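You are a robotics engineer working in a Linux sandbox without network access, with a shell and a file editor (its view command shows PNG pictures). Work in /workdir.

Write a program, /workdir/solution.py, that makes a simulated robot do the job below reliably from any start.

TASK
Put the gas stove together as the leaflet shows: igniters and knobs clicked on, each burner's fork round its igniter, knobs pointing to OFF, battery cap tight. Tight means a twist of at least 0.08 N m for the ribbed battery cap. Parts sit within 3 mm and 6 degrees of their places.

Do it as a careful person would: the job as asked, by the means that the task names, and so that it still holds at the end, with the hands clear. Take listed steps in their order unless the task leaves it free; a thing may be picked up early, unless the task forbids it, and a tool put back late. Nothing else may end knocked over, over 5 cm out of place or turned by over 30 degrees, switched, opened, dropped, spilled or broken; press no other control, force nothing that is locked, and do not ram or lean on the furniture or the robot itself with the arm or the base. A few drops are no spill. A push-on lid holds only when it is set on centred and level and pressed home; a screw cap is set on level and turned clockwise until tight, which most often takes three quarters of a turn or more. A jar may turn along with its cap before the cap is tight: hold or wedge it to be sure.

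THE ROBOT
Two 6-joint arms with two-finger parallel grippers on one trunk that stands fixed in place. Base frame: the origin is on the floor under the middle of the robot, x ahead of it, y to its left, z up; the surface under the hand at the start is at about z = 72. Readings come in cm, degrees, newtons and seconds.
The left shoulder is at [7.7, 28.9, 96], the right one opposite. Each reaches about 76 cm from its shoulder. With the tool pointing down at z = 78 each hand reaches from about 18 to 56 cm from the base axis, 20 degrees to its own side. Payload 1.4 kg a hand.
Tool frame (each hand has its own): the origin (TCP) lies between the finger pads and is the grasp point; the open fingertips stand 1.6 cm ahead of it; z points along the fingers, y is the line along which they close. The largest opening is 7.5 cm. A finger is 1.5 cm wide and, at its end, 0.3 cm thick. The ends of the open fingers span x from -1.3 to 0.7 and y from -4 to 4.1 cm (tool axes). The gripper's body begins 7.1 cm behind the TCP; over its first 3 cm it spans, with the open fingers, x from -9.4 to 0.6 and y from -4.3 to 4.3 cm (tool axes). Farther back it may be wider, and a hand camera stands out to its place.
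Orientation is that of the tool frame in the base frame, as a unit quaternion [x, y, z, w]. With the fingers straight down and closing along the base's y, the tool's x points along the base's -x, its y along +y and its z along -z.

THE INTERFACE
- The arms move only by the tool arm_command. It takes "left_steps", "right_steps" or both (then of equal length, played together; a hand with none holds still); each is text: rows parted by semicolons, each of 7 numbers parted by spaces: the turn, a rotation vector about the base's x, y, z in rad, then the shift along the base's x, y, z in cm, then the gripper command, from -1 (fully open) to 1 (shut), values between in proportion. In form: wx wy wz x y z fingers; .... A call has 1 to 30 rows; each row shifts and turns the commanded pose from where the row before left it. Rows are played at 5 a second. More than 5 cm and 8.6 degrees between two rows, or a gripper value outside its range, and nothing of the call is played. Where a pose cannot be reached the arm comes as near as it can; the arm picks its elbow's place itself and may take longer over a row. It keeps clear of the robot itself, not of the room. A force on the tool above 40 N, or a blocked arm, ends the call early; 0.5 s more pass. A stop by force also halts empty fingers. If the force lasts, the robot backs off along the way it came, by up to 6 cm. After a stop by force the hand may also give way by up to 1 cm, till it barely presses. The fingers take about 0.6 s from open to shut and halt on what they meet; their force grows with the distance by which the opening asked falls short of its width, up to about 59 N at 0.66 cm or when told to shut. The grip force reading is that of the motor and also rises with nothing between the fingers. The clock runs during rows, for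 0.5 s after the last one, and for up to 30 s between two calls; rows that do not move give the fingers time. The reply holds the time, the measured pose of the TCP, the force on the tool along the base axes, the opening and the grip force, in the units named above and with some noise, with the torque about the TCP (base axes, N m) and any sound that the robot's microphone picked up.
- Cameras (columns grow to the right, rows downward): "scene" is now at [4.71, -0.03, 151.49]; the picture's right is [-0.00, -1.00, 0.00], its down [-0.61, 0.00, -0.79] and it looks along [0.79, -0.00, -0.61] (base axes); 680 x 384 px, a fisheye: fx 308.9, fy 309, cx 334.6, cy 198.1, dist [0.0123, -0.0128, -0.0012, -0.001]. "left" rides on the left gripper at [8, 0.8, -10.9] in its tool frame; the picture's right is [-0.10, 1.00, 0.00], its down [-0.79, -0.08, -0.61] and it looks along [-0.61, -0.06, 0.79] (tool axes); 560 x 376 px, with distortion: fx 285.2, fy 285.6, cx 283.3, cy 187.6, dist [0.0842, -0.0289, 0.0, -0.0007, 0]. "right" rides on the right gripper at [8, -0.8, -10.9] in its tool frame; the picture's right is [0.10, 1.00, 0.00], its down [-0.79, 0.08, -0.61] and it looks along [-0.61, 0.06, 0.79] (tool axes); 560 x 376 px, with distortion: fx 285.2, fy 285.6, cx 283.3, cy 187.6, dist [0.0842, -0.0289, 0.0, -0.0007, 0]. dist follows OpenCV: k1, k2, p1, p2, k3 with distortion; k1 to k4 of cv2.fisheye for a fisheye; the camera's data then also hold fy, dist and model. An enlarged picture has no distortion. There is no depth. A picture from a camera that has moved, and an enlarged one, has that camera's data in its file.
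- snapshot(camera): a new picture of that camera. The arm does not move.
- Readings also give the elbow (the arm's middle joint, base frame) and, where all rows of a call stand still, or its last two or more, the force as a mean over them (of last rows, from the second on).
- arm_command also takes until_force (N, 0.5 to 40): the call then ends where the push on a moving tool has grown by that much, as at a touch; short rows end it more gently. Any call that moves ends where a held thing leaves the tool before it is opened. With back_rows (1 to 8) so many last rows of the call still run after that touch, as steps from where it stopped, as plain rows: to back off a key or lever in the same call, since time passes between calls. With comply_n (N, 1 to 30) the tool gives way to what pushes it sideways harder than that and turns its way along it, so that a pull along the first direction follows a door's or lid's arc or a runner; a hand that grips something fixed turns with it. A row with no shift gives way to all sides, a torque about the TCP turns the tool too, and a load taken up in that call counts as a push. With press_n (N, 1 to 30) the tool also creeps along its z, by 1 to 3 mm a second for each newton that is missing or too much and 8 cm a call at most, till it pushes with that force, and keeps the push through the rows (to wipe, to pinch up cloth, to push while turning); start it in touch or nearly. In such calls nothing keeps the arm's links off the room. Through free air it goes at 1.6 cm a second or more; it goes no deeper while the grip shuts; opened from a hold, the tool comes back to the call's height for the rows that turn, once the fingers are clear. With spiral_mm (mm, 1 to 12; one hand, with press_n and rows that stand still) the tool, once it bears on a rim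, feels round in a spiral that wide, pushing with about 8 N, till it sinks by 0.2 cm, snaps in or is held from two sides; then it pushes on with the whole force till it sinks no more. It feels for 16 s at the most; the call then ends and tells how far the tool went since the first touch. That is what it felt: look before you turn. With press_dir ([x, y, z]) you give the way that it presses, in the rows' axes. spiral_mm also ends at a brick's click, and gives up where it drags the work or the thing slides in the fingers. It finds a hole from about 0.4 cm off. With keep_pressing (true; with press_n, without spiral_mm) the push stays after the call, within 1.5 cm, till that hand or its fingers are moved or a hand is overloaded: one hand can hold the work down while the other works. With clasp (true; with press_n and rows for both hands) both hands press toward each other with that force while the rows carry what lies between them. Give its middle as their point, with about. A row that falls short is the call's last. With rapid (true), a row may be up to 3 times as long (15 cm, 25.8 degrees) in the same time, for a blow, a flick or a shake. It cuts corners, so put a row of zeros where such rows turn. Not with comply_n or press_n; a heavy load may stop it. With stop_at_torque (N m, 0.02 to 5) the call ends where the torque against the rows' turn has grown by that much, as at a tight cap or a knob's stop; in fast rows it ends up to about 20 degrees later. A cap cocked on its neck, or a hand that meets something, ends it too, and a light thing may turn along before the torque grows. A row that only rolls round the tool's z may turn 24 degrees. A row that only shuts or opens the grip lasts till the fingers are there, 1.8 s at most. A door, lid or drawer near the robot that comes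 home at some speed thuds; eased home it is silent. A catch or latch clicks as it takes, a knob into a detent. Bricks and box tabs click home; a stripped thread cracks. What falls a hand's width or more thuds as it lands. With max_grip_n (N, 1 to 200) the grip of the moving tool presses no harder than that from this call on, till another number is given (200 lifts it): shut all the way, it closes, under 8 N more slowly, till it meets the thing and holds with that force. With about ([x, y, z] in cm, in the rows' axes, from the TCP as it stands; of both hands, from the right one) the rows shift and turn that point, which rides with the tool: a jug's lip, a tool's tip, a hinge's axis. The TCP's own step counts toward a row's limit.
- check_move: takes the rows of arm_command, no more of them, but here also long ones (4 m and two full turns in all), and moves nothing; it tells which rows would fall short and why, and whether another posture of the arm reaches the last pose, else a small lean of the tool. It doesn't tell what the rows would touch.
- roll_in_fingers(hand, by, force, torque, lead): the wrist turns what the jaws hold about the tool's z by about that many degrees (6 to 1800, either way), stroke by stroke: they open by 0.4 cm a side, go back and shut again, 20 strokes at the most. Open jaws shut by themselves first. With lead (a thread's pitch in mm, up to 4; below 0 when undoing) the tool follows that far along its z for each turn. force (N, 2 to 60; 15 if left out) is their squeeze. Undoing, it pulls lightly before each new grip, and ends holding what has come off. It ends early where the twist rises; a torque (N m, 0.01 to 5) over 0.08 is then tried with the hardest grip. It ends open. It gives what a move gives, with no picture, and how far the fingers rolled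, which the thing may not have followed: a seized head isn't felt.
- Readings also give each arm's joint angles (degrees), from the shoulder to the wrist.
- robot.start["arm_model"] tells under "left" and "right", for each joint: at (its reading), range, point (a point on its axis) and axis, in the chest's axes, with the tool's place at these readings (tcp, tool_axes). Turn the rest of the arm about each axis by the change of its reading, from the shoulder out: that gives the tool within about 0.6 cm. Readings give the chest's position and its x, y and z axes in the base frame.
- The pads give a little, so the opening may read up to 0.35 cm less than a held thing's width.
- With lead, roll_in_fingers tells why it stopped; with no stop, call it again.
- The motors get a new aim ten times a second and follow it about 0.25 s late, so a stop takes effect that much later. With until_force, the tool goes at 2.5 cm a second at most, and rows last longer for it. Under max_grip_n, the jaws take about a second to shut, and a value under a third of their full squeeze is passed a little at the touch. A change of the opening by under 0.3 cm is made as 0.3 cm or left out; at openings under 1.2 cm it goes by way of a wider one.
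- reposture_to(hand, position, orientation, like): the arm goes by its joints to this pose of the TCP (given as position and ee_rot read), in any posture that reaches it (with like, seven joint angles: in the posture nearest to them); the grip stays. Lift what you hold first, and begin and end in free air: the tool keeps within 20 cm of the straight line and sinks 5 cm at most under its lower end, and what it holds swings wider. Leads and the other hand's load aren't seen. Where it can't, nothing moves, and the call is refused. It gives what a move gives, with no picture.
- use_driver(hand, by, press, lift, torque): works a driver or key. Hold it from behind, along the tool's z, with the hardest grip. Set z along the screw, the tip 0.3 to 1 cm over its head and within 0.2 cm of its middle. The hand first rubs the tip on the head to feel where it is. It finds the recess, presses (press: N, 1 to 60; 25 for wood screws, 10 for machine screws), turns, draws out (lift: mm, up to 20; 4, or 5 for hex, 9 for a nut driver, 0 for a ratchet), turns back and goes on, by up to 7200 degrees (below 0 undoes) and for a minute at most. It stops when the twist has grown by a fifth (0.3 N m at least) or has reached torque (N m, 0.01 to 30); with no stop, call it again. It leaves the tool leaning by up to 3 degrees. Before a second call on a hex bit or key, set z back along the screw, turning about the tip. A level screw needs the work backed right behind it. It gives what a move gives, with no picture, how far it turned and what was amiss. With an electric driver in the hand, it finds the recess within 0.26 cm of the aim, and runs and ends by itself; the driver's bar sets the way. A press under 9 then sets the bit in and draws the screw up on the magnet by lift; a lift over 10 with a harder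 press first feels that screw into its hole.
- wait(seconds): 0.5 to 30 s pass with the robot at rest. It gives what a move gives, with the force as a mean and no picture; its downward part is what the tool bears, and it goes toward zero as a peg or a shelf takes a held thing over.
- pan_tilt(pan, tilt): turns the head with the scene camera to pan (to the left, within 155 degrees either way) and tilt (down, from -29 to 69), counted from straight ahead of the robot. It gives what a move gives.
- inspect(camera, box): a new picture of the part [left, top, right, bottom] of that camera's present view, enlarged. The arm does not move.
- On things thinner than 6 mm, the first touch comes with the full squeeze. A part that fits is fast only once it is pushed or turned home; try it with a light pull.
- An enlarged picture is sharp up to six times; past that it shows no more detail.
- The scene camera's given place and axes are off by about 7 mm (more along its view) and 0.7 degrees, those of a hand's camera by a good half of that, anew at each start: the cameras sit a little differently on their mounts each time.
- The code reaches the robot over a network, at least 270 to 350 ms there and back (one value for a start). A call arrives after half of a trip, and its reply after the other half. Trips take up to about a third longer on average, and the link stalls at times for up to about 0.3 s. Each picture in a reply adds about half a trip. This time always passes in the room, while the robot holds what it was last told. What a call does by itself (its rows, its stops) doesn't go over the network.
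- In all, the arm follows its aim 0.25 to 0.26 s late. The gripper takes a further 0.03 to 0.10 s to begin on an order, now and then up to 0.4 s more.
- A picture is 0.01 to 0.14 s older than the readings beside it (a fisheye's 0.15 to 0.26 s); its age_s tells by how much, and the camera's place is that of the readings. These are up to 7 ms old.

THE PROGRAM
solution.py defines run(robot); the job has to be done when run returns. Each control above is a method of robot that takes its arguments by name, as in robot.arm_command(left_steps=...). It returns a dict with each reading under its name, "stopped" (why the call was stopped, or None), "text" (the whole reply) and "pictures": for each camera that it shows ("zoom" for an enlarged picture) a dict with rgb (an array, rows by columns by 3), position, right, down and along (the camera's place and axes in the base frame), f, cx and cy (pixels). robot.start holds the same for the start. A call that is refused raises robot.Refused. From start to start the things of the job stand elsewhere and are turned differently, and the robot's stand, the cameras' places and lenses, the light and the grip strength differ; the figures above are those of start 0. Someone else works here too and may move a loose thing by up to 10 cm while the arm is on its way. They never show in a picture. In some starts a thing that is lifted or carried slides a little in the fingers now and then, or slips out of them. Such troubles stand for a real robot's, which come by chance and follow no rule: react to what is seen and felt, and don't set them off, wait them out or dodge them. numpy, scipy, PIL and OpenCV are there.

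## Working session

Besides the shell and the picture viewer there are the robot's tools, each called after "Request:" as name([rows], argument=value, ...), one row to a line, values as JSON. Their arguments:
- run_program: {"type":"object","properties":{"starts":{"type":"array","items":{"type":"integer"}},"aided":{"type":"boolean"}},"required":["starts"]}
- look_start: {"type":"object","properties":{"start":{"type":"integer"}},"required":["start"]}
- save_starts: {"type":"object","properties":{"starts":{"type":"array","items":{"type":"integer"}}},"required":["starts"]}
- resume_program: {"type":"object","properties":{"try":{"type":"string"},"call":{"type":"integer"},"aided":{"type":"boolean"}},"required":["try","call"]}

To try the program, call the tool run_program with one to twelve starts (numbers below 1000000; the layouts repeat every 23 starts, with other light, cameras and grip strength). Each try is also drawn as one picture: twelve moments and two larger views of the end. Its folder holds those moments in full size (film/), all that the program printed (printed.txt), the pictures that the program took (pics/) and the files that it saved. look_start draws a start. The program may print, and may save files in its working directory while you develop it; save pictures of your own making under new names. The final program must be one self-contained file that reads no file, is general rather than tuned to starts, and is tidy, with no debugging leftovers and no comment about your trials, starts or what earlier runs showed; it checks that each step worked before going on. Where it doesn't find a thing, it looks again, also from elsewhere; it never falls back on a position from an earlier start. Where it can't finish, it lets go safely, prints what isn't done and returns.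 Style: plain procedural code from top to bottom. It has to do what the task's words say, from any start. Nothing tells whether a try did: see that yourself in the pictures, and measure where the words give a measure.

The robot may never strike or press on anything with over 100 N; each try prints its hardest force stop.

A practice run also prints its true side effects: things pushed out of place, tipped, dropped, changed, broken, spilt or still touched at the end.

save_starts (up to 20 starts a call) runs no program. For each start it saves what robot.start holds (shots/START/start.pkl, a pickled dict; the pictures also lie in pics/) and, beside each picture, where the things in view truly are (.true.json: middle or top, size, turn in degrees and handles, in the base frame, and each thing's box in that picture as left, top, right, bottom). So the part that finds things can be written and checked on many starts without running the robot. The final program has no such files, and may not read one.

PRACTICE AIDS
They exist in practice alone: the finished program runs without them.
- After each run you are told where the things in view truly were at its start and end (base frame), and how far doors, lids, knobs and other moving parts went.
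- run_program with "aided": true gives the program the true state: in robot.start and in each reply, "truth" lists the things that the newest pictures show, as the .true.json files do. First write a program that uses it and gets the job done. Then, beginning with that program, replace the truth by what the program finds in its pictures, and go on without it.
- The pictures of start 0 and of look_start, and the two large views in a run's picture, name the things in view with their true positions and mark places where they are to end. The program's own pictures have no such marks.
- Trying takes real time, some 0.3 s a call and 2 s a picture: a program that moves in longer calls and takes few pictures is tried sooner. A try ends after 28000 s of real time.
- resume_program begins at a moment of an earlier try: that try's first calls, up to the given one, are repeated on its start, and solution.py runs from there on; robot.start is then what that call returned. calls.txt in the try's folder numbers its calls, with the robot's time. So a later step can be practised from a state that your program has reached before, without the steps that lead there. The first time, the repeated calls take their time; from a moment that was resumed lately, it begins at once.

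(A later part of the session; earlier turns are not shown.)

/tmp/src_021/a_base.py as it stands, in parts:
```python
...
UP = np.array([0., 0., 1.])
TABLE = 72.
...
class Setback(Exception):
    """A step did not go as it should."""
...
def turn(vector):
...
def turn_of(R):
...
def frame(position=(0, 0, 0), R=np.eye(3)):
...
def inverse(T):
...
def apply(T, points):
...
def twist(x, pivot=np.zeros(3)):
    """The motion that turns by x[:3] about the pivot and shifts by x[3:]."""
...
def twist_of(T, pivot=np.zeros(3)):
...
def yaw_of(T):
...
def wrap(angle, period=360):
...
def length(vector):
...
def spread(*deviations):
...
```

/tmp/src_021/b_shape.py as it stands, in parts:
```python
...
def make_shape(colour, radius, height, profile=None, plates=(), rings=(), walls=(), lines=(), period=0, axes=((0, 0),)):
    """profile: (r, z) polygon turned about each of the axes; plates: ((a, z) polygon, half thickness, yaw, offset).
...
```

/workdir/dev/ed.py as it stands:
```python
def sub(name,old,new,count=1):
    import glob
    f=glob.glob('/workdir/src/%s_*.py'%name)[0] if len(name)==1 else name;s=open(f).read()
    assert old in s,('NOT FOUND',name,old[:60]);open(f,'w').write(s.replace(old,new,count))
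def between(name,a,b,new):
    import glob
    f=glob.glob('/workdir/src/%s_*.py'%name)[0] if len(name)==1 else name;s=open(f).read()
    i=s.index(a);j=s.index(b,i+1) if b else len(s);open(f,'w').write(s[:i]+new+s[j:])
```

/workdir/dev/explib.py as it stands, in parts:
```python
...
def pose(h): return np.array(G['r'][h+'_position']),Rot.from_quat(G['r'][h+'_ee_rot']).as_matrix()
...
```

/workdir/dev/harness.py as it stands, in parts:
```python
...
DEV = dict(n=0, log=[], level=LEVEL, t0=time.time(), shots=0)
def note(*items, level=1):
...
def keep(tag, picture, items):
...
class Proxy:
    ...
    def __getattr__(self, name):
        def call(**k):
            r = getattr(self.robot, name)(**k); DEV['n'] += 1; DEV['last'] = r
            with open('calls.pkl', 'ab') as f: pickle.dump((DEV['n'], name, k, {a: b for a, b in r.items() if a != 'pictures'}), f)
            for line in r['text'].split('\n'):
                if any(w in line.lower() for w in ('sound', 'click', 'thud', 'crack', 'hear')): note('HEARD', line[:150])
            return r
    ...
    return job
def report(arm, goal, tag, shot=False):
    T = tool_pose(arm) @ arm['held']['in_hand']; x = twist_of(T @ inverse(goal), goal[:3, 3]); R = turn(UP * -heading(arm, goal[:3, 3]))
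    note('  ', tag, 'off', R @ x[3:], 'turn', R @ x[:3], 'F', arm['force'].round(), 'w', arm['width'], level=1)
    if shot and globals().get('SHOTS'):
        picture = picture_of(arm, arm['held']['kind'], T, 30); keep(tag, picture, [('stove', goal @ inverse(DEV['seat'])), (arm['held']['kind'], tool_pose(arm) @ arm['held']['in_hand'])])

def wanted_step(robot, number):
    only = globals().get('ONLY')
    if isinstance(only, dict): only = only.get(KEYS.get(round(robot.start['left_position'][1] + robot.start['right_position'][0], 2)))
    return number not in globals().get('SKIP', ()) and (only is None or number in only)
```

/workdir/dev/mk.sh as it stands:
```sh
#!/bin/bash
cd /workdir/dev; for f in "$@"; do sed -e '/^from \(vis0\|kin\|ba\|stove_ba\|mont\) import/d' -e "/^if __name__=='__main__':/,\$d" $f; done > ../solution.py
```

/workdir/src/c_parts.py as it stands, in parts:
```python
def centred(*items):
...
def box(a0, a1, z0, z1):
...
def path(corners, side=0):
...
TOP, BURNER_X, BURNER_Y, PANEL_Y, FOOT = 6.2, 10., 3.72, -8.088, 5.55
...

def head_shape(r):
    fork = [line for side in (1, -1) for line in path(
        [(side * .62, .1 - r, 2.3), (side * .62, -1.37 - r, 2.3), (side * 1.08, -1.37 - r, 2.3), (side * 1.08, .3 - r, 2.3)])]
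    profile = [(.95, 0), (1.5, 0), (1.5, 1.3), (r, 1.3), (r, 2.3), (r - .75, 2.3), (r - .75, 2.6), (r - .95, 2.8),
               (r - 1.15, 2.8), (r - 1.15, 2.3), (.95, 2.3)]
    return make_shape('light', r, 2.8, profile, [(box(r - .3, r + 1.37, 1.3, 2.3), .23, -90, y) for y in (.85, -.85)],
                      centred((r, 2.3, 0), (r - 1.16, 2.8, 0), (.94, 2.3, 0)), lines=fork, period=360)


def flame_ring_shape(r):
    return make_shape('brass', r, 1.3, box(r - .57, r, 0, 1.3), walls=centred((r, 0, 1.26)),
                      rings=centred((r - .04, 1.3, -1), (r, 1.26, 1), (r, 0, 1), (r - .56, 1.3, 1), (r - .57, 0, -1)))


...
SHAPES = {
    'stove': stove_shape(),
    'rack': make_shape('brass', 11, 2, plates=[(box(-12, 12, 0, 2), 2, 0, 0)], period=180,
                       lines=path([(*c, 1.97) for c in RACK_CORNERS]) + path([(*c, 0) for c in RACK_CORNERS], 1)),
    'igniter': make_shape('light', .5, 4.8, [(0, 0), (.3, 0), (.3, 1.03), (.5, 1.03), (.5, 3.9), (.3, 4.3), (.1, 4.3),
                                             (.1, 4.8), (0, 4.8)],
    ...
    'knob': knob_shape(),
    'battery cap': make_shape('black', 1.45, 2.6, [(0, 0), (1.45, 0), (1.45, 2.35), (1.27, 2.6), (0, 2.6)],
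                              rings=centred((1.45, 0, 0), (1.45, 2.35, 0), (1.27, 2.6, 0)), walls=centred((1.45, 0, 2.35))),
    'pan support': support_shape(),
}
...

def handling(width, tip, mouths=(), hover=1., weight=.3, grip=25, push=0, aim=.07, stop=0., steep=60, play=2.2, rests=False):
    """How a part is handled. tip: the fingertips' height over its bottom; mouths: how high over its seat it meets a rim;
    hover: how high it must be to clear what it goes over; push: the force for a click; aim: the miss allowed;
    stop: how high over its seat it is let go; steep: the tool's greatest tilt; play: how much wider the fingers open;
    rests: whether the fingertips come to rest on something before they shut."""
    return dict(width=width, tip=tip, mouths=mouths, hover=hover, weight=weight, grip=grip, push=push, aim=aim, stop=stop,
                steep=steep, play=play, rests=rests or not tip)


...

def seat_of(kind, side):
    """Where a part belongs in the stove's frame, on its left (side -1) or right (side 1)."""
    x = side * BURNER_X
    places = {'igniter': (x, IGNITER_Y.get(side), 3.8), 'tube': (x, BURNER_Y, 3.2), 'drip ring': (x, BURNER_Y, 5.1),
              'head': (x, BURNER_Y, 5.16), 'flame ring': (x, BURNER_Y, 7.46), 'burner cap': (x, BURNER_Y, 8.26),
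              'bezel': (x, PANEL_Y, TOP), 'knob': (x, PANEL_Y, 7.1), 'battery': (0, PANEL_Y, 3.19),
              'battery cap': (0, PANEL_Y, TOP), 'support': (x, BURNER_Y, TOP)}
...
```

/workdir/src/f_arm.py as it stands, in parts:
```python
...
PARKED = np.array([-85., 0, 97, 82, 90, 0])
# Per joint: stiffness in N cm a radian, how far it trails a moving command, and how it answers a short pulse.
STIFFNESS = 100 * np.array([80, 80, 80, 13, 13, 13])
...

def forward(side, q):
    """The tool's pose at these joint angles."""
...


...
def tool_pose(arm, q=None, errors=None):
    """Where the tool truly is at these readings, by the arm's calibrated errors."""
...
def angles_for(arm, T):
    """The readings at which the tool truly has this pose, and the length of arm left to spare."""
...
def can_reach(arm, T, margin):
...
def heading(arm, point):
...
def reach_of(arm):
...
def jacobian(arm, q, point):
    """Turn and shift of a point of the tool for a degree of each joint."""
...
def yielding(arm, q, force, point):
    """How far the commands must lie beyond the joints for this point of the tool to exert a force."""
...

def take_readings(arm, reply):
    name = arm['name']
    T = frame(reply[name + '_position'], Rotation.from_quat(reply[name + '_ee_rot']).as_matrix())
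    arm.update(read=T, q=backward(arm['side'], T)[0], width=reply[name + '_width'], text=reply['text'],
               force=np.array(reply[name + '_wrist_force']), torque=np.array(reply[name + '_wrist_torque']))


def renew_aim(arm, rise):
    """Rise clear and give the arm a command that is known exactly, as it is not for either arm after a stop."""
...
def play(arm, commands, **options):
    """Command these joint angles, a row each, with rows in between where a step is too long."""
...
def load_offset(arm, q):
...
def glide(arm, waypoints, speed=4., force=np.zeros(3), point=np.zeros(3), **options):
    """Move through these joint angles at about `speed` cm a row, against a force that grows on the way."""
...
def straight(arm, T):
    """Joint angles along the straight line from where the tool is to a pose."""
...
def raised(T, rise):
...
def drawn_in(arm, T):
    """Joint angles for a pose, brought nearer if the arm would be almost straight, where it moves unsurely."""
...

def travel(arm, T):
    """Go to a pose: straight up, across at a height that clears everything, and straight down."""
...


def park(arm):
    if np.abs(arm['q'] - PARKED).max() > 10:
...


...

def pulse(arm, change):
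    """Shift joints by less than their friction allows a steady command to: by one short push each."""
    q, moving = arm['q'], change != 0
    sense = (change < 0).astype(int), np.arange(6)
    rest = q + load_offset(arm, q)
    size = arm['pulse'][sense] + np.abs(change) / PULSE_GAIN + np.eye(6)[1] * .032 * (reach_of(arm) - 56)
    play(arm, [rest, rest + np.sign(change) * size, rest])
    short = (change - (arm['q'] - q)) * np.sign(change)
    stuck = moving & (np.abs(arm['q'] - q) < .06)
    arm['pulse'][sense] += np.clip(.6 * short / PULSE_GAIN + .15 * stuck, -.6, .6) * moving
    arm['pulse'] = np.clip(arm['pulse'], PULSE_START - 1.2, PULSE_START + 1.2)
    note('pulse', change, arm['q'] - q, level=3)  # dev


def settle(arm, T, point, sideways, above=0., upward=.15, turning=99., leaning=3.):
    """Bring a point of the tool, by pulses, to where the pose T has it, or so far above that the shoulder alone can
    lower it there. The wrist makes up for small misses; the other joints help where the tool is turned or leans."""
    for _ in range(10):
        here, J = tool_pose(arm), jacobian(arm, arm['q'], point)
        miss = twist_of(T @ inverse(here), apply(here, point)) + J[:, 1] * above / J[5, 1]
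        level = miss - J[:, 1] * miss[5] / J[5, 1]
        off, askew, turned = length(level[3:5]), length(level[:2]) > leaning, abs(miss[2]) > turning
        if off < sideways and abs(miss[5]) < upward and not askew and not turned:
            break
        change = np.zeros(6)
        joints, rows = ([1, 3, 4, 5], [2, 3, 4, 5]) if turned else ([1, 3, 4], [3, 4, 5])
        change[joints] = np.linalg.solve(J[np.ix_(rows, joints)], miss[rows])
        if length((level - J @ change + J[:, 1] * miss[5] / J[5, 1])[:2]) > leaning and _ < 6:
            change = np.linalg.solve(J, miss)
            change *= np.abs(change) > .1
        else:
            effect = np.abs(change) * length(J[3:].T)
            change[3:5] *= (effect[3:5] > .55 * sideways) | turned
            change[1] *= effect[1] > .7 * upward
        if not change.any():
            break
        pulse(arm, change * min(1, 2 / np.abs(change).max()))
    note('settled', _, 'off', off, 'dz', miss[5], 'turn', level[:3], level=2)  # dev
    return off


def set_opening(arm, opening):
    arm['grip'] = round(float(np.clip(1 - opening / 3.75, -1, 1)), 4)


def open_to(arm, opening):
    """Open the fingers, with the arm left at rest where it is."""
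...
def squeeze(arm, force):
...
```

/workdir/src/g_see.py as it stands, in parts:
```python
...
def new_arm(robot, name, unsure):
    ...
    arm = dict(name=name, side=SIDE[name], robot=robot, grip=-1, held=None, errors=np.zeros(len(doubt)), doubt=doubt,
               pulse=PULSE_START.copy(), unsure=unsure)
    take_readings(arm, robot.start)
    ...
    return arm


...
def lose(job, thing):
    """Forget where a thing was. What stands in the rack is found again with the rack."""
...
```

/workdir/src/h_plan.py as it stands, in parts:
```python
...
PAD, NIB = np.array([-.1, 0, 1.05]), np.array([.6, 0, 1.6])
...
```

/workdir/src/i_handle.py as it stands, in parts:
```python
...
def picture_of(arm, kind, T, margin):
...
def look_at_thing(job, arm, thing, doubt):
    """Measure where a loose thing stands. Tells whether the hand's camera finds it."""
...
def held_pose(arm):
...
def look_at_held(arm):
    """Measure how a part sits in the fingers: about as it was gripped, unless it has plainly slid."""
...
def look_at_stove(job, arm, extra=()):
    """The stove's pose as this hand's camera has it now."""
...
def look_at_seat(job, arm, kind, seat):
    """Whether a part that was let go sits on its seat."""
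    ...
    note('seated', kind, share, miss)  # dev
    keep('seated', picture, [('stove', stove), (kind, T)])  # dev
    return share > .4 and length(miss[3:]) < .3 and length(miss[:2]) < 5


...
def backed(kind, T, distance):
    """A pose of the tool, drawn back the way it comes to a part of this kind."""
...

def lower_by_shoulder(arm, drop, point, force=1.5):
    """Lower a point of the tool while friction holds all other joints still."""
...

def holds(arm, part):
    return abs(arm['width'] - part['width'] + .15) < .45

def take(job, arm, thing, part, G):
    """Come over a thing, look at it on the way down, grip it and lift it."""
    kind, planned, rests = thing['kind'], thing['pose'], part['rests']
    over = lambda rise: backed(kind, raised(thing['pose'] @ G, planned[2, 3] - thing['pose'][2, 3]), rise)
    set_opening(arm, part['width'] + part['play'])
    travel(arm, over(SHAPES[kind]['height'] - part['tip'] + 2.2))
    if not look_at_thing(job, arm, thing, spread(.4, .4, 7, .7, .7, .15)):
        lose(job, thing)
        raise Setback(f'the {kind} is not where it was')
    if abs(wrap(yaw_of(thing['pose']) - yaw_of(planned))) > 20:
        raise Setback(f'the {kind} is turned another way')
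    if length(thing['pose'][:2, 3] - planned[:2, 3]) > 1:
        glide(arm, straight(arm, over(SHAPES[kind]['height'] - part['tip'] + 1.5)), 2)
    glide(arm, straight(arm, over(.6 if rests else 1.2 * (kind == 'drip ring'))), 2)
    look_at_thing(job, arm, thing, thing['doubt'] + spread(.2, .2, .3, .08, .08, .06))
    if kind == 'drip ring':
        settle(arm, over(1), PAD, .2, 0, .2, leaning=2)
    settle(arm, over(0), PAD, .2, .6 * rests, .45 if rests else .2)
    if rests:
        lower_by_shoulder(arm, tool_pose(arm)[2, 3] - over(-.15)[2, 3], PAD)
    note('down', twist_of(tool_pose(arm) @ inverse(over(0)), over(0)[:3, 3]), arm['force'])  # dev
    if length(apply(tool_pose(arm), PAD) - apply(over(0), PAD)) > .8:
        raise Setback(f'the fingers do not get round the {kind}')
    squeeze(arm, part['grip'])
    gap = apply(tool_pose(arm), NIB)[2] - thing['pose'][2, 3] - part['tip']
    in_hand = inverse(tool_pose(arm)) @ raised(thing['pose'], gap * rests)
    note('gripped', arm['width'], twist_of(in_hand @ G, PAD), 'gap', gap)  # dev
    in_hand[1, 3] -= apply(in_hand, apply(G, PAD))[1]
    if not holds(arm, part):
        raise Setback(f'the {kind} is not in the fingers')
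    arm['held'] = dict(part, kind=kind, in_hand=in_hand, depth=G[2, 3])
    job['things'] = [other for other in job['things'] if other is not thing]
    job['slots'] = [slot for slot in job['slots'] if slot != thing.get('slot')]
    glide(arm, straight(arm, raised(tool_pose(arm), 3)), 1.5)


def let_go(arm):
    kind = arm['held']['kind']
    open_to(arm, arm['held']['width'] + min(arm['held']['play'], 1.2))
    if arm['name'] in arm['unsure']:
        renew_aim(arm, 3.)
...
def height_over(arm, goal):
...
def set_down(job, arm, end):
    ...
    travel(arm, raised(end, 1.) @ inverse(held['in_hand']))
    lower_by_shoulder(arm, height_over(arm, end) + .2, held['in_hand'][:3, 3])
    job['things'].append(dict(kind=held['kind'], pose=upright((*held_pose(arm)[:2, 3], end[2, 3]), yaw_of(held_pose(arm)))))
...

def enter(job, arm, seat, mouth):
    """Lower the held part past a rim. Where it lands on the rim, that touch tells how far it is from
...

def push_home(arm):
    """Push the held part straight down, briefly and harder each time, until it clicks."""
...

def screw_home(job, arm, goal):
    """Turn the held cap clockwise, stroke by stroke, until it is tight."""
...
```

View /tmp/m.png

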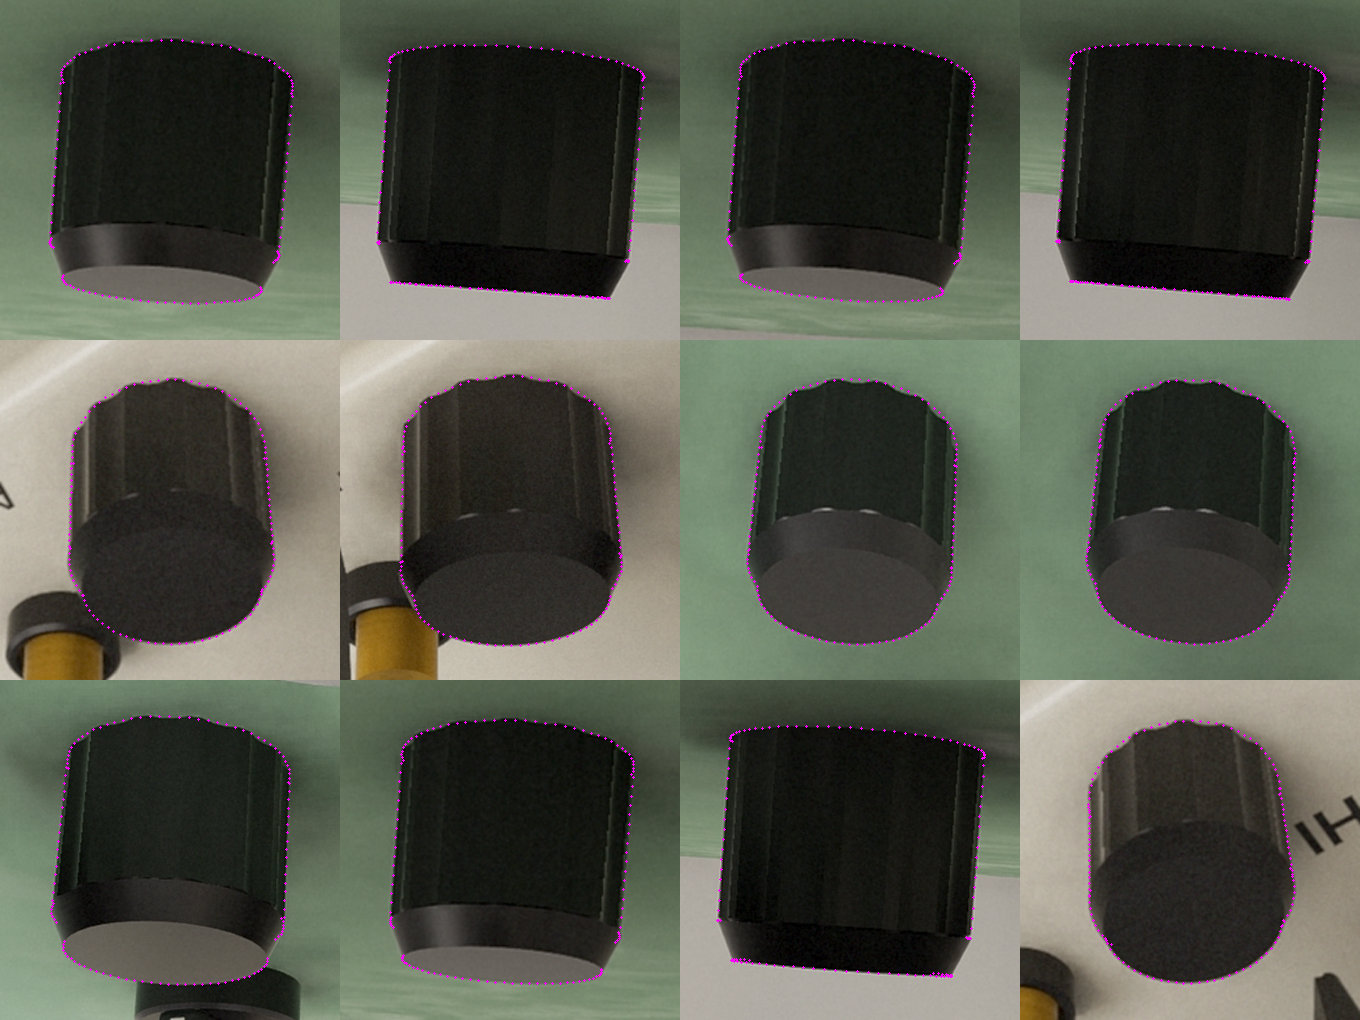

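```bash
cd /workdir && cp -r src dev/src_022 && cat > /tmp/e.py <<'E'
import sys;sys.path.insert(0,'/workdir/dev')
from ed import *
between('c','def head_shape','def flame_ring_shape','''def head_shape(r):
    tip, fork = -1.36 - r, []
    for a, b in ((.625, 1.085), (-.625, -1.085)):
        fork += path([(a, .1 - r, 2.3), (a, tip, 2.3), (a, tip, 1.58), (b, tip, 1.58), (b, tip, 2.3), (b, .3 - r, 2.3)])
        fork += path([(a, tip, 2.3), (b, tip, 2.3)])
    profile = [(.93, 0), (1.5, 0), (1.5, 1.5), (r, 1.5), (r, 2.3), (r - .78, 2.3), (r - .78, 2.68), (r - .88, 2.8),
               (r - 1.165, 2.8), (r - 1.165, 2.3), (.93, 2.3)]
    rings = centred((r, 2.3, 0), (r, 1.5, 1), (1.5, 0, 1), (r - 1.165, 2.8, 0), (.93, 2.3, 0), (r - .78, 2.3, 1))
    return make_shape('light', r, 2.8, profile, [(box(r - .3, -tip, 1.58, 2.3), .23, -90, y) for y in (.855, -.855)],
                      rings, centred((r, 1.5, 2.3), (1.5, 0, 1.5)), fork, 360)


''')
between('c',"    'battery cap': make_shape","    'pan support': support","""    'battery cap': make_shape('black', 1.5, 2.6, [(0, 0), (1.5, 0), (1.5, 2.14), (1.31, 2.6), (0, 2.6)],
                              rings=centred((1.5, 0, 0), (1.5, 2.14, 0), (1.31, 2.6, 0)), walls=centred((1.5, 0, 2.14))),
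""")
between('c','def handling','def seat_of','''def handling(width, tip, rims=(), hover=1., weight=.3, grip=25, push=0, aim=.07, stop=0., steep=60, play=2.2, rests=False):
    """How a part is handled. tip: the fingertips' height over its bottom; rims: how high over its seat it meets a rim,
    and how low it must then get; hover: how high it must be to clear what it goes over; push: the force for a click;
    aim: the miss allowed; stop: how high over its seat it is let go; steep: the tool's greatest tilt;
    play: how much wider the fingers open; rests: whether the fingertips come to rest on something before they shut."""
    return dict(width=width, tip=tip, rims=rims, hover=hover, weight=weight, grip=grip, push=push, aim=aim, stop=stop,
                steep=steep, play=play, rests=rests or not tip)


HANDLING = {
    'igniter': handling(1., 1.9, [(.97, .55)], 3., .05, 45, 16, .05),
    'mixer tube': handling(1.8, 2.3, [(1.95, 1.5)], 3.8, .15),
    'drip ring': handling(.75, .5, [(1.1, .85)], 4.8, .6, 45, aim=.1, stop=.6, steep=0, play=1.1),
    'large burner head': handling(5.79, 0, [(2.05, 1.6)], 3.9, .8),
    'small burner head': handling(4.59, 0, [(2.05, 1.6)], 3.9, .5),
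    'large flame ring': handling(5.69, 0, [(.5, .25)], 2.4, .7),
    'small flame ring': handling(4.49, 0, [(.5, .25)], 2.4, .5),
    'large burner cap': handling(5.85, 0, [(.5, .75)], 2.4, .7, stop=.3),
    'small burner cap': handling(4.65, 0, [(.5, .75)], 2.4, .5, stop=.3),
    'bezel': handling(4.56, 0, [(.71, .35)], 2.9, .1),
    'battery': handling(1.4, 3.4, [(3.75, 3.3)], 5.6, .25, stop=.7),
    'knob': handling(1., .92, [(.8, .46)], 2.7, .15, 45, 16, steep=30, play=1.4, rests=True),
    'battery cap': handling(3., 1., [(2., 1.6), (.65, .95)], 3.8, .1, 15, stop=.65, steep=35),
    'pan support': handling(.57, 3.8, [(.45, .23)], 3., 3.2, 55, aim=.1),
}
# How parts are gripped that are only brought nearer.
FETCHING = {kind: part for kind, part in HANDLING.items() if not part['tip'] or kind == 'pan support'}
FETCHING.update({'knob': handling(3.57, 0, weight=.15, play=1.6), 'battery cap': handling(3., 1.4, weight=.1, grip=15)})


''')
between('f','# Per joint: stiffness','def forward','''# Per joint: stiffness in N cm a radian, and how far it trails a moving command.
STIFFNESS = 100 * np.array([80, 80, 80, 13, 13, 13])
LAG = np.array([.5, 1.45, .8, 1.1, .8, .78])
SHOULDER = np.eye(6)[1]
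# How a wrist joint answers a short pulse: the size at which it starts to move, and its share of the rest.
PULSE_START, PULSE_GAIN = np.array([1.35, 1.35, 1.1]), .4


''')
between('f','def travel','def park','''def level_way(arm, start, end):
    """Joint angles that swing the tool round the shoulder from one pose to another and keep its load level."""
    swing = lambda angle: twist(np.r_[0, 0, angle, 0, 0, 0], np.array([6., 30 * arm['side'], 0]))
    a, b = heading(arm, start[:3, 3]), heading(arm, end[:3, 3])
    first = swing(-a) @ start
    short = twist_of(swing(-b) @ end @ inverse(first), first[:3, 3])
    long = np.r_[short[:3] * (1 - 360 / (length(short[:3]) + 1e-6)), short[3:]]
    shares = np.linspace(0, 1, int(max(abs(b - a), length(short[:3]), 2 * length(short[3:])) / 12) + 2)
    ways = [[drawn_in(arm, swing(a + (b - a) * t) @ twist(change * t, first[:3, 3]) @ first) for t in shares]
            for change in ([short, long] if length(short[:3]) > 120 else [short])]
    return min(ways, key=lambda way: np.abs(np.diff(way, axis=0)).sum())[1:-1]


def travel(arm, T):
    """Go to a pose: straight up, across at a height that clears everything, and straight down."""
    if arm['name'] in arm['unsure']:
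        renew_aim(arm, 0.)
    here = tool_pose(arm)
    level = TABLE + TOP + 8.5 + (max(arm['held']['depth'], 1.6) if arm['held'] else 1.6)
    if length(T[:2, 3] - here[:2, 3]) < 2.5 and length(turn_of(T[:3, :3] @ here[:3, :3].T)) < 12:
        return glide(arm, straight(arm, T))
    up, down = ([raised(pose, rise) for rise in np.arange(0, max(level - pose[2, 3], 0) + 2.5, 3)] for pose in (here, T))
    across = level_way(arm, up[-1], down[-1]) if arm['held'] else []
    glide(arm, [drawn_in(arm, pose) for pose in up[1:]] + across + [drawn_in(arm, pose) for pose in down[::-1]])


''')
between('f','def pulse','def set_opening','''def pulse(arm, change):
    """Shift the wrist's joints by less than their friction allows a steady command to: by one short push each."""
    q, sense = arm['q'], ((change < 0).astype(int), np.arange(3))
    rest = q + load_offset(arm, q)
    push = np.sign(change) * (arm['pulse'][sense] + np.abs(change) / PULSE_GAIN)
    play(arm, [rest, rest + np.r_[0, 0, 0, push * min(1, 8 / length(push))], rest])
    moved = (arm['q'] - q)[3:] + (np.sum((arm['q'] - q)[1:3]), 0, 0)
    short = (change - moved) * np.sign(change) / PULSE_GAIN
    arm['pulse'][sense] += np.clip(.6 * short + .15 * (np.abs(moved) < .06), -.6, .6) * (change != 0)
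    arm['pulse'] = np.clip(arm['pulse'], PULSE_START - 1, PULSE_START + 1.2)
    note('pulse', change, moved, level=3)  # dev
    return moved


def poised(arm, T, point, rise):
    """The pose from which the shoulder alone lowers a point of the tool, by this rise, to where T has it."""
    q = angles_for(arm, T)[0]
    return tool_pose(arm, q + SHOULDER * rise / jacobian(arm, q, point)[5, 1])


def settle(arm, T, point, sideways, turning=99., along=None):
    """Aim a point of the tool, by pulses of the wrist, so that lowering the shoulder (or else a move along
    the given direction) brings it to where the pose T has it."""
    stuck = 0
    for _ in range(9):
        here, J = tool_pose(arm), jacobian(arm, arm['q'], point)
        miss = twist_of(T @ inverse(here), apply(here, point))
        way = J[:, 1] if along is None else np.r_[0, 0, 0, along]
        off = length(np.cross(miss[3:], way[3:])) / length(way[3:])
        first = 2 if abs(miss[2]) > turning else 3
        if off < sideways and first == 3 or stuck > 2:
            break
        change = np.zeros(3)
        change[:5 - first] = np.linalg.solve(np.c_[way, J[:, 3:8 - first]][first:], miss[first:])[1:]
        change *= (np.abs(change) * length(J[3:, 3:].T) > .5 * sideways) | (first == 2)
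        if not change.any():
            break
        stuck = stuck + 1 if length(pulse(arm, change * min(1, 1.6 / np.abs(change).max()))) < .08 else 0
    note('settled', _, 'off', off, 'dz', miss[5], 'turn', miss[:3], level=2)  # dev


def lower_by_shoulder(arm, drop, point, force=1.5):
    """Lower a point of the tool while friction holds all other joints still. Gives how far it sank."""
    q, height = arm['q'], apply(tool_pose(arm), point)[2]
    change = SHOULDER * (LAG[1] - drop / jacobian(arm, q, point)[5, 1]) + yielding(arm, q, -UP * force, point)
    play(arm, [q + load_offset(arm, q) + change * share for share in (.6, .85, 1, 1)])
    note('lower', drop, height - apply(tool_pose(arm), point)[2], force, reach_of(arm), level=3)  # dev
    return height - apply(tool_pose(arm), point)[2]


def touch_down(arm, drop, point):
    """Lower a point of the tool until it rests on what is expected about that far below."""
    for expected in (max(drop, 0), 0):
        if lower_by_shoulder(arm, expected + .55, point) < expected + .3:
            return


''')
sub('g',"pulse=PULSE_START.copy()","pulse=np.tile(PULSE_START, (2, 1))")
between('i','def lower_by_shoulder','def holds','')
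between('i','def take','def let_go','''def take(job, arm, thing, part, G):
    """Come over a thing, look at it on the way down, grip it and lift it."""
    kind, planned, ring = thing['kind'], thing['pose'], thing['kind'] == 'drip ring'
    over = lambda rise: backed(kind, thing['pose'] @ G, rise)
    set_opening(arm, part['width'] + part['play'])
    travel(arm, over(SHAPES[kind]['height'] - part['tip'] + 2.2))
    if not look_at_thing(job, arm, thing, spread(.4, .4, 7, .7, .7, .4 if ring else .15)):
        lose(job, thing)
        raise Setback(f'the {kind} is not where it was')
    if abs(wrap(yaw_of(thing['pose']) - yaw_of(planned))) > 20:
        raise Setback(f'the {kind} is turned another way')
    if length(thing['pose'][:2, 3] - planned[:2, 3]) > 1:
        glide(arm, straight(arm, over(SHAPES[kind]['height'] - part['tip'] + 1.5)), 2)
    glide(arm, straight(arm, over(1.4) if ring else poised(arm, over(0), PAD, .8)), 2)
    if not look_at_thing(job, arm, thing, thing['doubt'] + spread(.2, .2, .3, .08, .08, .2 if ring else .06)):
        raise Setback(f'the {kind} is not seen well')
    if ring:
        glide(arm, straight(arm, over(-.1)), 2)
    settle(arm, over(0), PAD, .15, along=over(0)[:3, 2] if ring else None)
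    drop = apply(tool_pose(arm), PAD)[2] - apply(over(0), PAD)[2]
    if part['rests']:
        touch_down(arm, drop, PAD)
    elif drop > .2 and not ring:
        lower_by_shoulder(arm, drop, PAD, 1.)
    note('down', twist_of(tool_pose(arm) @ inverse(over(0)), over(0)[:3, 3]), arm['force'])  # dev
    if length(apply(tool_pose(arm), PAD) - apply(over(0), PAD)) > .9:
        raise Setback(f'the fingers do not get round the {kind}')
    squeeze(arm, part['grip'])
    gap = apply(tool_pose(arm), NIB)[2] - thing['pose'][2, 3] - part['tip']
    in_hand = inverse(tool_pose(arm)) @ raised(thing['pose'], gap * part['rests'])
    note('gripped', arm['width'], twist_of(in_hand @ G, PAD), 'gap', gap)  # dev
    in_hand[1, 3] -= apply(in_hand, apply(G, PAD))[1]
    if not holds(arm, part):
        raise Setback(f'the {kind} is not in the fingers')
    arm['held'] = dict(part, kind=kind, in_hand=in_hand, depth=G[2, 3])
    job['things'] = [other for other in job['things'] if other is not thing]
    job['slots'] = [slot for slot in job['slots'] if slot != thing.get('slot')]
    glide(arm, straight(arm, raised(tool_pose(arm), 3)), 1.5)


''')
sub('i',"    lower_by_shoulder(arm, height_over(arm, end) + .2, held['in_hand'][:3, 3])","    touch_down(arm, height_over(arm, end), held['in_hand'][:3, 3])")
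between('i','def enter','def push_home','''def enter(job, arm, seat, rim, passed):
    """Lower the held part past a rim. Where it lands on the rim, that touch tells how far it is from
    the camera, and the next try is aimed anew. Gives the seat's pose."""
    held, shape = arm['held'], SHAPES[arm['held']['kind']]
    goal = look_at_stove(job, arm) @ seat
    for nudge in ((0, 0), (0, 0), (.2, 0), (-.2, 0), (0, .15), (0, -.15), (.4, 0), (-.4, 0)):
        aside = frame(turn(UP * heading(arm, goal[:3, 3])) @ (*nudge, 0))
        aim, point = raised(aside @ goal, rim) @ inverse(held['in_hand']), held['in_hand'][:3, 3]
        if height_over(arm, goal) > rim + 1:
            glide(arm, straight(arm, poised(arm, aim, point, .8)), 2)
        settle(arm, aim, point, held['aim'], min(1, 4 / shape['radius']) if shape['period'] else 99)
        report(arm, goal, 'aimed', True)  # dev
        lower_by_shoulder(arm, height_over(arm, goal) - rim + .75, point, 2)
        goal = look_at_stove(job, arm) @ seat
        if passed < height_over(arm, goal) < rim - .1:
            lower_by_shoulder(arm, .5, point, 2)
        report(arm, goal, 'entered', True)  # dev
        if height_over(arm, goal) < passed:
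            return goal
        ray = apply(tool_pose(arm), point) - apply(tool_pose(arm), arm['mount'][:3, 3])
        farther = np.clip(.85 * (rim - height_over(arm, goal)) / ray[2], -.04, .04)
        held['in_hand'] = frame(tool_pose(arm)[:3, :3].T @ ray * farther) @ held['in_hand']
        glide(arm, straight(arm, raised(tool_pose(arm), 2)), 1.5)
    raise Setback(f"the {held['kind']} does not go into its place")


''')
between('i','def screw_home',None,'''def screw_home(arm):
    """Turn the held cap clockwise, stroke by stroke, until two strokes in a row meet a twist well over the one asked."""
    held, axis, start = arm['held'], held_pose(arm)[:3, 3], tool_pose(arm)
    radial = wrap(heading(arm, axis) - yaw_of(start) - 180)
    turned = {yaw: twist(np.r_[0, 0, yaw, 0, 0, 0], axis) @ start for yaw in radial + np.arange(50, -51, -10)}
    turned = {yaw: T for yaw, T in turned.items() if can_reach(arm, T, 1.6)}
    stroke, tight = [T for yaw, T in turned.items() if yaw < -5], False
    for _ in range(30):
        try:
            glide(arm, [angles_for(arm, T)[0] for T in stroke], 3.5, -UP * 2, PAD, stop_at_torque=.18 if tight else .12)
            tight = False
        except Setback:
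            if 'torque' not in arm['stopped']:
                raise
            if tight:
                return
            tight = True
        note('stroke', _, len(stroke), tight, 'lag', twist_of(tool_pose(arm) @ inverse(stroke[-1] if stroke else start), axis), arm['torque'], arm['force'], arm['width'])  # dev
        open_to(arm, 4.6)
        if arm['name'] in arm['unsure']:
            renew_aim(arm, 0.)
        first, *stroke = turned.values()
        glide(arm, straight(arm, first), 4)
        settle(arm, first, PAD, .15)
        squeeze(arm, held['grip'])
        arm['held'] = held
    raise Setback('the battery cap does not get tight')


def put(job, arm, seat):
    """Bring the held part to its seat, fasten it and let go."""
    held = arm['held']
    travel(arm, raised(job['stove'] @ seat, held['hover']) @ inverse(held['in_hand']))
    if not look_at_held(arm):
        raise Setback(f"the {held['kind']} is not seen in the fingers")
    for rim, passed in held['rims']:
        goal = enter(job, arm, seat, rim, passed)
    DEV['goal'] = goal  # dev
    drop = height_over(arm, goal) - held['stop']
    if drop > .5:
        glide(arm, straight(arm, raised(tool_pose(arm), -drop)), .7, -UP * 2, held['in_hand'][:3, 3])
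        report(arm, goal, 'lowered', True)  # dev
    if held['push']:
        push_home(arm)
    if held['kind'] == 'battery cap':
        screw_home(arm)
    let_go(arm)
    seated = look_at_seat(job, arm, held['kind'], seat)
    job['seated'].append((held['kind'], seat))
    return seated
''')
sub('f',"text=reply['text'],\n","text=reply['text'],\n               stopped=reply.get('stopped'),")
sub('f',"stopped=reply.get('stopped'),               force=np.array(reply[name + '_wrist_force']), torque=np.array(reply[name + '_wrist_torque']))",
    "stopped=reply.get('stopped'))\n    arm.update(force=np.array(reply[name + '_wrist_force']), torque=np.array(reply[name + '_wrist_torque']))  # dev")
H='/workdir/dev/harness.py'
sub(H,"            for line in r['text']","            if r.get('truth'): DEV['truth'] = r['truth']\n            for line in r['text']")
between(H,'def report','def wanted_step','''def true_of(T, kind):
    things = DEV.get('truth') or []
    things = things['things'] if isinstance(things, dict) else things
    c = apply(T, UP * SHAPES[kind]['height'] / 2)
    things = [t for t in things if abs(t['size'][2] - SHAPES[kind]['height']) < .3 and abs(min(t['size'][:2]) - 2 * SHAPES[kind]['radius']) < .4]
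    if not things: return ''
    t = min(things, key=lambda t: length(np.array(t['centre']) - c))
    return 'TRUE-EST z %.2f tilt %s' % (t['centre'][2] - c[2], t.get('tilt'))
def report(arm, goal, tag, shot=False):
    T = tool_pose(arm) @ arm['held']['in_hand']; x = twist_of(T @ inverse(goal), goal[:3, 3]); R = turn(UP * -heading(arm, goal[:3, 3])); true = ''
    if shot and globals().get('SHOTS') and tag != 'aimed':
        picture = picture_of(arm, arm['held']['kind'], T, 30); keep(tag, picture, [('stove', goal @ inverse(DEV['seat'])), (arm['held']['kind'], tool_pose(arm) @ arm['held']['in_hand'])])
        true = true_of(raised(T, TABLE + DEV['seat'][2, 3] - goal[2, 3]), arm['held']['kind'])
    note('  ', tag, 'off', R @ x[3:], 'turn', R @ x[:3], 'F', arm['force'].round(), 'w', arm['width'], true, level=1)

''')
sub('i',"    keep('seated'","    note('   truth', true_of(job['stove'] @ seat, kind))  # dev\n    keep('seated'")
E
python /tmp/e.py && sed -n '/^def take_readings/,/^def renew/p' src/f_arm.py && python dev/build.py SHOTS=1 ONCE=1 --level 0 "ONLY={3:(0,2,4,6,8,10),7:(1,3,5,7,9,11),1:(0,2,4,6,8,10,12,15),0:(1,3,5,7,9,11,13,16)}" && cd dev && python t5.py 0 3 7 2>&1 | tail -20
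```

```text
def take_readings(arm, reply):
    name = arm['name']
    T = frame(reply[name + '_position'], Rotation.from_quat(reply[name + '_ee_rot']).as_matrix())
    arm.update(read=T, q=backward(arm['side'], T)[0], width=reply[name + '_width'], text=reply['text'],
               stopped=reply.get('stopped'))
    arm.update(force=np.array(reply[name + '_wrist_force']), torque=np.array(reply[name + '_wrist_torque']))  # dev


def renew_aim(arm, rise):
built 1597 lines
0 lost [] t 22.7 other [(1.27, 'large burner cap', [37.0, -22.0]), (1.28, 'small burner head', [39.0, -14.0])] lowest [(1.32, 'rack'), (1.34, 'drip ring'), (1.4, 'small burner head')] heads [21, 3]
3 lost [] t 23.1 other [(1.25, 'small burner head', [37.0, 22.0]), (1.35, 'small burner cap', [69.0, -23.0])] lowest [(1.46, 'rack'), (1.47, 'drip ring'), (1.53, 'small burner head')] heads [14, 2]
7 lost ['knob'] t 24.7 other [(1.26, 'battery cap', [69.0, 29.0]), (1.3, 'small burner cap', [75.0, -28.0])] lowest [(1.25, 'pan support'), (1.47, 'drip ring'), (1.47, 'rack')] heads [-7, 3]
```

```bash
cd /workdir/dev && cat t5.py
```

```text
from lib import *
import makers
g=load('a','b','c','d','e','f','g');globals().update({k:v for k,v in g.items() if not k.startswith('__')})
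N=[];LAY={}
g['note']=lambda *a,level=0:N.append(a);g['keep']=lambda *a:0
for s in map(int,sys.argv[1:]):
    ps,S,L=makers.survey_pics(s);t=time.time();w=read_picture(rawpic(f'011_start{s}',4));T=find_stove(w);T2,q,_=fit_pose(ps[1],SHAPES['stove'],T,spread(.8,.8,3,1.2,1.2,1))
    S=upright([*T2[:2,3],72],yaw_of(T2));E=S@inverse(T2)
    for p in ps:p['pose']=E@p['pose']
    N.clear();job=dict(stove=S,things=[],lost=list(ON_TABLE),slots=IN_RACK);spot_lost(job,ps,table_grid(S[:3,3],70,.45));t=time.time()-t;th=job['things'];N.pop();LAY[s]=(S,th)
    print(s,'lost',job['lost'],'t',round(t,1),'other',sorted([(round(float(a[2]),2),a[1],a[3][:2].round().tolist()) for a in N if all(length(a[3]-x['pose'][:3,3])>2.5 or x['kind']!=a[1] for x in th)])[-2:],'lowest',sorted((round(float(a[2]),2),a[1]) for a in N if a[5] and a[2]>1.1)[:3],'heads',[round(wrap(yaw_of(x['pose'])-yaw_of(S))) for x in th if x['kind'].endswith('head')],flush=True)
old=pickle.load(open('layouts.pkl','rb'));old.update(LAY);pickle.dump(old,open('layouts.pkl','wb'))
```

Request:
run_program(starts=[0,1,3,7], aided=true)

```text
start 0: the program ran to its end; ended at 525 s after 304 calls; force stops 0; side effects: none; picture: runs/023_start0/film.png
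truly, at the start (base frame, cm): cream gas stove middle [61.2, 4.7, 75.9], turned -85.0 degrees; brass mixer tube middle [36.6, 14.8, 74.6], turned -75.0 degrees; drip ring middle [41.0, 45.6, 72.9], turned -88.0 degrees; large burner head middle [58.4, 33.6, 73.4], turned -64.0 degrees; large flame ring middle [49.2, 33.0, 72.6], turned -89.0 degrees; large burner cap middle [37.1, 31.5, 72.7], turned -92.0 degrees; black pan support middle [62.6, 52.5, 74.4], turned -97.0 degrees; chrome knob bezel middle [34.8, 23.2, 72.4], turned -78.0 degrees; brass mixer tube middle [41.9, -4.5, 74.6], turned -75.0 degrees; drip ring middle [44.8, -42.6, 72.9], turned -107.0 degrees; small burner head middle [56.9, -28.3, 73.4], turned -82.0 degrees; small flame ring middle [46.8, -23.9, 72.6], turned -99.0 degrees; small burner cap middle [36.7, -22.2, 72.7], turned -84.0 degrees; black pan support middle [64.9, -43.3, 74.4], turned -92.0 degrees; chrome knob bezel middle [39.3, -14.3, 72.4], turned -102.0 degrees; green igniter battery middle [39.3, 5.1, 75.1], turned -75.0 degrees
truly, at the end (base frame, cm): cream gas stove middle [61.2, 4.7, 75.9], turned -85.0 degrees; brass mixer tube middle [36.6, 14.7, 74.6], turned -76.0 degrees; drip ring middle [41.0, 45.6, 72.9], turned -88.0 degrees; large burner head middle [58.4, 33.6, 73.4], turned -64.0 degrees; large flame ring middle [49.2, 33.0, 72.6], turned -89.0 degrees; large burner cap middle [37.1, 31.5, 72.7], turned -92.0 degrees; black pan support middle [62.6, 52.5, 74.4], turned -97.0 degrees; chrome knob bezel middle [34.8, 23.2, 72.4], turned -78.0 degrees; drip ring middle [65.4, -3.8, 78.0], turned -152.0 degrees; small burner head middle [64.7, -3.8, 78.6], turned -84.0 degrees; small burner cap middle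 [65.4, -3.6, 81.0], turned -15.0 degrees; black pan support middle [64.9, -43.3, 74.4], turned -92.0 degrees; chrome knob bezel middle [53.7, -4.8, 78.6], turned -102.0 degrees; black stove knob middle [69.7, 36.3, 73.3], turned -119.0 degrees; white igniter middle [62.3, -4.1, 78.2], turned -90.0 degrees; black stove knob middle [53.7, -4.9, 80.4], turned -85.0 degrees
38 ==  1 igniter 1 t 159
73 ==  3 mixer tube 1 t 246
97 ==  5 drip ring 1 t 304
120 ==  7 small burner head 1 t 372
147 ==  9 small flame ring 1 t 453
168 ==  11 small burner cap 1 t 527
192 ==  13 bezel 1 t 605
223 ==  16 knob 1 t 724
245 ==  fetched t 790
303 ==  end t 1008

start 1: the program ran to its end; ended at 489 s after 269 calls; force stops 0; side effects: none; picture: runs/023_start1/film.png
truly, at the start (base frame, cm): cream gas stove middle [62.5, 2.9, 75.9], turned -91.0 degrees; brass mixer tube middle [38.3, 13.1, 74.6], turned -74.0 degrees; drip ring middle [39.9, 48.6, 72.9], turned -92.0 degrees; large burner head middle [55.8, 35.7, 73.4], turned -80.0 degrees; large flame ring middle [46.2, 29.8, 72.6], turned -105.0 degrees; large burner cap middle [35.9, 36.1, 72.7], turned -111.0 degrees; black pan support middle [64.3, 51.0, 74.4], turned -96.0 degrees; chrome knob bezel middle [36.2, 20.5, 72.4], turned -107.0 degrees; brass mixer tube middle [43.8, -6.1, 74.6], turned -74.0 degrees; drip ring middle [42.9, -40.2, 72.9], turned -106.0 degrees; small burner head middle [55.9, -24.2, 73.4], turned -113.0 degrees; small flame ring middle [47.5, -25.1, 72.6], turned -119.0 degrees; small burner cap middle [39.7, -26.0, 72.7], turned -121.0 degrees; black pan support middle [62.3, -38.4, 74.4], turned -88.0 degrees; chrome knob bezel middle [37.8, -18.0, 72.4], turned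 -95.0 degrees; green igniter battery middle [41.0, 3.5, 75.1], turned -74.0 degrees
truly, at the end (base frame, cm): cream gas stove middle [62.5, 2.9, 75.9], turned -91.0 degrees; drip ring middle [66.1, 14.0, 78.0], turned -50.0 degrees; large burner head middle [65.3, 14.1, 78.6], turned -92.0 degrees; large flame ring middle [65.9, 14.0, 80.2], turned -121.0 degrees; large burner cap middle [65.9, 14.0, 81.0], turned -79.0 degrees; black pan support middle [64.3, 51.0, 74.4], turned -96.0 degrees; chrome knob bezel middle [54.3, 14.2, 78.6], turned -91.0 degrees; brass mixer tube middle [43.7, -6.0, 74.6], turned -74.0 degrees; drip ring middle [42.9, -40.2, 72.9], turned -106.0 degrees; small burner head middle [55.9, -24.2, 73.4], turned -113.0 degrees; small flame ring middle [47.5, -25.1, 72.6], turned -119.0 degrees; small burner cap middle [39.7, -26.0, 72.7], turned -121.0 degrees; black pan support middle [62.3, -38.4, 74.4], turned -88.0 degrees; chrome knob bezel middle [37.8, -18.0, 72.4], turned -95.0 degrees; green igniter battery middle [40.9, 3.6, 75.1], turned -74.0 degrees; white igniter middle [62.4, 14.1, 78.2], turned -59.0 degrees
38 ==  0 igniter -1 t 156
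65 ==  2 mixer tube -1 t 235
88 ==  4 drip ring -1 t 293
114 ==  6 large burner head -1 t 359
140 ==  8 large flame ring -1 t 438
169 ==  10 large burner cap -1 t 531
197 ==  12 bezel -1 t 622
221 ==  15 knob -1 t 708
234 ==  fetched t 764
268 ==  end t 887

start 3: the program ran to its end; ended at 269 s after 141 calls; force stops 0; side effects: gs bowl large is still touched; picture: runs/023_start3/film.png
truly, at the start (base frame, cm): cream gas stove middle [57.3, 2.6, 75.9], turned -92.0 degrees; brass mixer tube middle [39.4, 14.0, 74.6], turned -98.0 degrees; drip ring middle [41.2, 48.8, 72.9], turned -94.0 degrees; large flame ring middle [48.9, 31.5, 72.6], turned -107.0 degrees; large burner cap middle [39.5, 36.2, 72.7], turned -93.0 degrees; black pan support middle [61.6, 52.4, 74.4], turned -75.0 degrees; chrome knob bezel middle [38.3, 22.9, 72.4], turned -62.0 degrees; brass mixer tube middle [36.6, -5.8, 74.6], turned -98.0 degrees; drip ring middle [41.9, -38.8, 72.9], turned -74.0 degrees; small burner head middle [60.2, -28.1, 73.4], turned -90.0 degrees; small flame ring middle [47.7, -24.4, 72.6], turned -86.0 degrees; small burner cap middle [35.4, -22.1, 72.7], turned -87.0 degrees; black pan support middle [61.3, -42.4, 74.4], turned -98.0 degrees; chrome knob bezel middle [35.1, -14.7, 72.4], turned -85.0 degrees; green igniter battery middle [38.0, 4.1, 75.1], turned -98.0 degrees; white igniter middle [38.7, 9.1, 75.4], turned -98.0 degrees
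truly, at the end (base frame, cm): cream gas stove middle [57.3, 2.6, 75.9], turned -92.0 degrees; brass mixer tube middle [61.1, 13.6, 77.2], turned -92.0 degrees; drip ring middle [8.3, 50.3, 92.9], turned -91.0 degrees; large burner head middle [58.6, 31.5, 73.4], turned -78.0 degrees; large flame ring middle [48.9, 31.5, 72.6], turned -107.0 degrees; large burner cap middle [39.5, 36.2, 72.7], turned -93.0 degrees; black pan support middle [61.6, 52.4, 74.4], turned -75.0 degrees; chrome knob bezel middle [38.3, 22.9, 72.4], turned -62.0 degrees; brass mixer tube middle [36.6, -5.7, 74.6], turned -97.0 degrees; drip ring middle [41.9, -38.8, 72.9], turned -74.0 degrees; small burner head middle [60.2, -28.1, 73.4], turned -90.0 degrees; small flame ring middle [47.7, -24.4, 72.6], turned -86.0 degrees; small burner cap middle [35.4, -22.1, 72.7], turned -87.0 degrees; black pan support middle [61.3, -42.4, 74.4], turned -98.0 degrees; chrome knob bezel middle [35.1, -14.7, 72.4], turned -85.0 degrees; green igniter battery middle [37.9, 4.2, 75.1], turned -97.0 degrees
38 ==  0 igniter -1 t 156
78 ==  2 mixer tube -1 t 270
101 ==  4 drip ring -1 t 328
Setback: the drip ring is not seen in the fingers
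114 SETBACK the drip ring is not seen in the fingers
Setback: the drip ring is not seen in the fingers
121 SETBACK the drip ring is not seen in the fingers
Setback: the drip ring is not seen in the fingers
128 SETBACK the drip ring is not seen in the fingers
Setback: the drip ring is not seen in the fingers
135 SETBACK the drip ring is not seen in the fingers
Not done: drip ring
140 ==  end t 449

start 7: the program ran to its end; ended at 351 s after 196 calls; force stops 0; side effects: none; picture: runs/023_start7/film.png
truly, at the start (base frame, cm): cream gas stove middle [58.7, 2.0, 75.9], turned -92.0 degrees; brass mixer tube middle [38.0, 15.3, 74.6], turned -97.0 degrees; drip ring middle [44.4, 49.8, 72.9], turned -129.0 degrees; large burner head middle [60.5, 33.4, 73.4], turned -98.0 degrees; large flame ring middle [50.4, 35.5, 72.6], turned -91.0 degrees; large burner cap middle [38.8, 34.7, 72.7], turned -106.0 degrees; black pan support middle [68.7, 49.5, 74.4], turned -96.0 degrees; chrome knob bezel middle [35.7, 27.1, 72.4], turned -93.0 degrees; brass mixer tube middle [35.5, -4.5, 74.6], turned -97.0 degrees; drip ring middle [38.6, -34.8, 72.9], turned -90.0 degrees; small burner head middle [61.0, -24.7, 73.4], turned -89.0 degrees; small flame ring middle [50.8, -24.7, 72.6], turned -70.0 degrees; small burner cap middle [36.2, -22.0, 72.7], turned -71.0 degrees; black pan support middle [61.5, -40.0, 74.4], turned -82.0 degrees; chrome knob bezel middle [37.0, -12.8, 72.4], turned -77.0 degrees; green igniter battery middle [36.8, 5.4, 75.1], turned -97.0 degrees
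truly, at the end (base frame, cm): cream gas stove middle [58.7, 2.0, 75.9], turned -92.0 degrees; brass mixer tube middle [37.9, 15.2, 74.6], turned -98.0 degrees; drip ring middle [44.4, 49.8, 72.9], turned -129.0 degrees; large burner head middle [60.5, 33.4, 73.4], turned -98.0 degrees; large flame ring middle [50.4, 35.5, 72.6], turned -91.0 degrees; large burner cap middle [38.8, 34.7, 72.7], turned -106.0 degrees; black pan support middle [68.7, 49.5, 74.4], turned -96.0 degrees; chrome knob bezel middle [35.7, 27.1, 72.4], turned -93.0 degrees; drip ring middle [61.0, -6.4, 78.7], turned -153.0 degrees; small burner head middle [61.3, -6.9, 78.6], turned -92.0 degrees; small flame ring middle [61.9, -6.8, 80.2], turned -57.0 degrees; small burner cap middle [61.9, -6.8, 81.0], turned -61.0 degrees; black pan support middle [61.5, -40.0, 74.4], turned -82.0 degrees; chrome knob bezel middle [37.0, -12.8, 72.4], turned -77.0 degrees; green igniter battery middle [36.6, 5.3, 75.1], turned -98.0 degrees; black stove knob middle [69.1, 30.0, 73.3], turned -116.0 degrees
38 ==  1 igniter 1 t 154
67 ==  3 mixer tube 1 t 232
91 ==  5 drip ring 1 t 292
Not done: drip ring
121 ==  7 small burner head 1 t 374
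151 ==  9 small flame ring 1 t 459
174 ==  11 small burner cap 1 t 536
195 ==  end t 607
```

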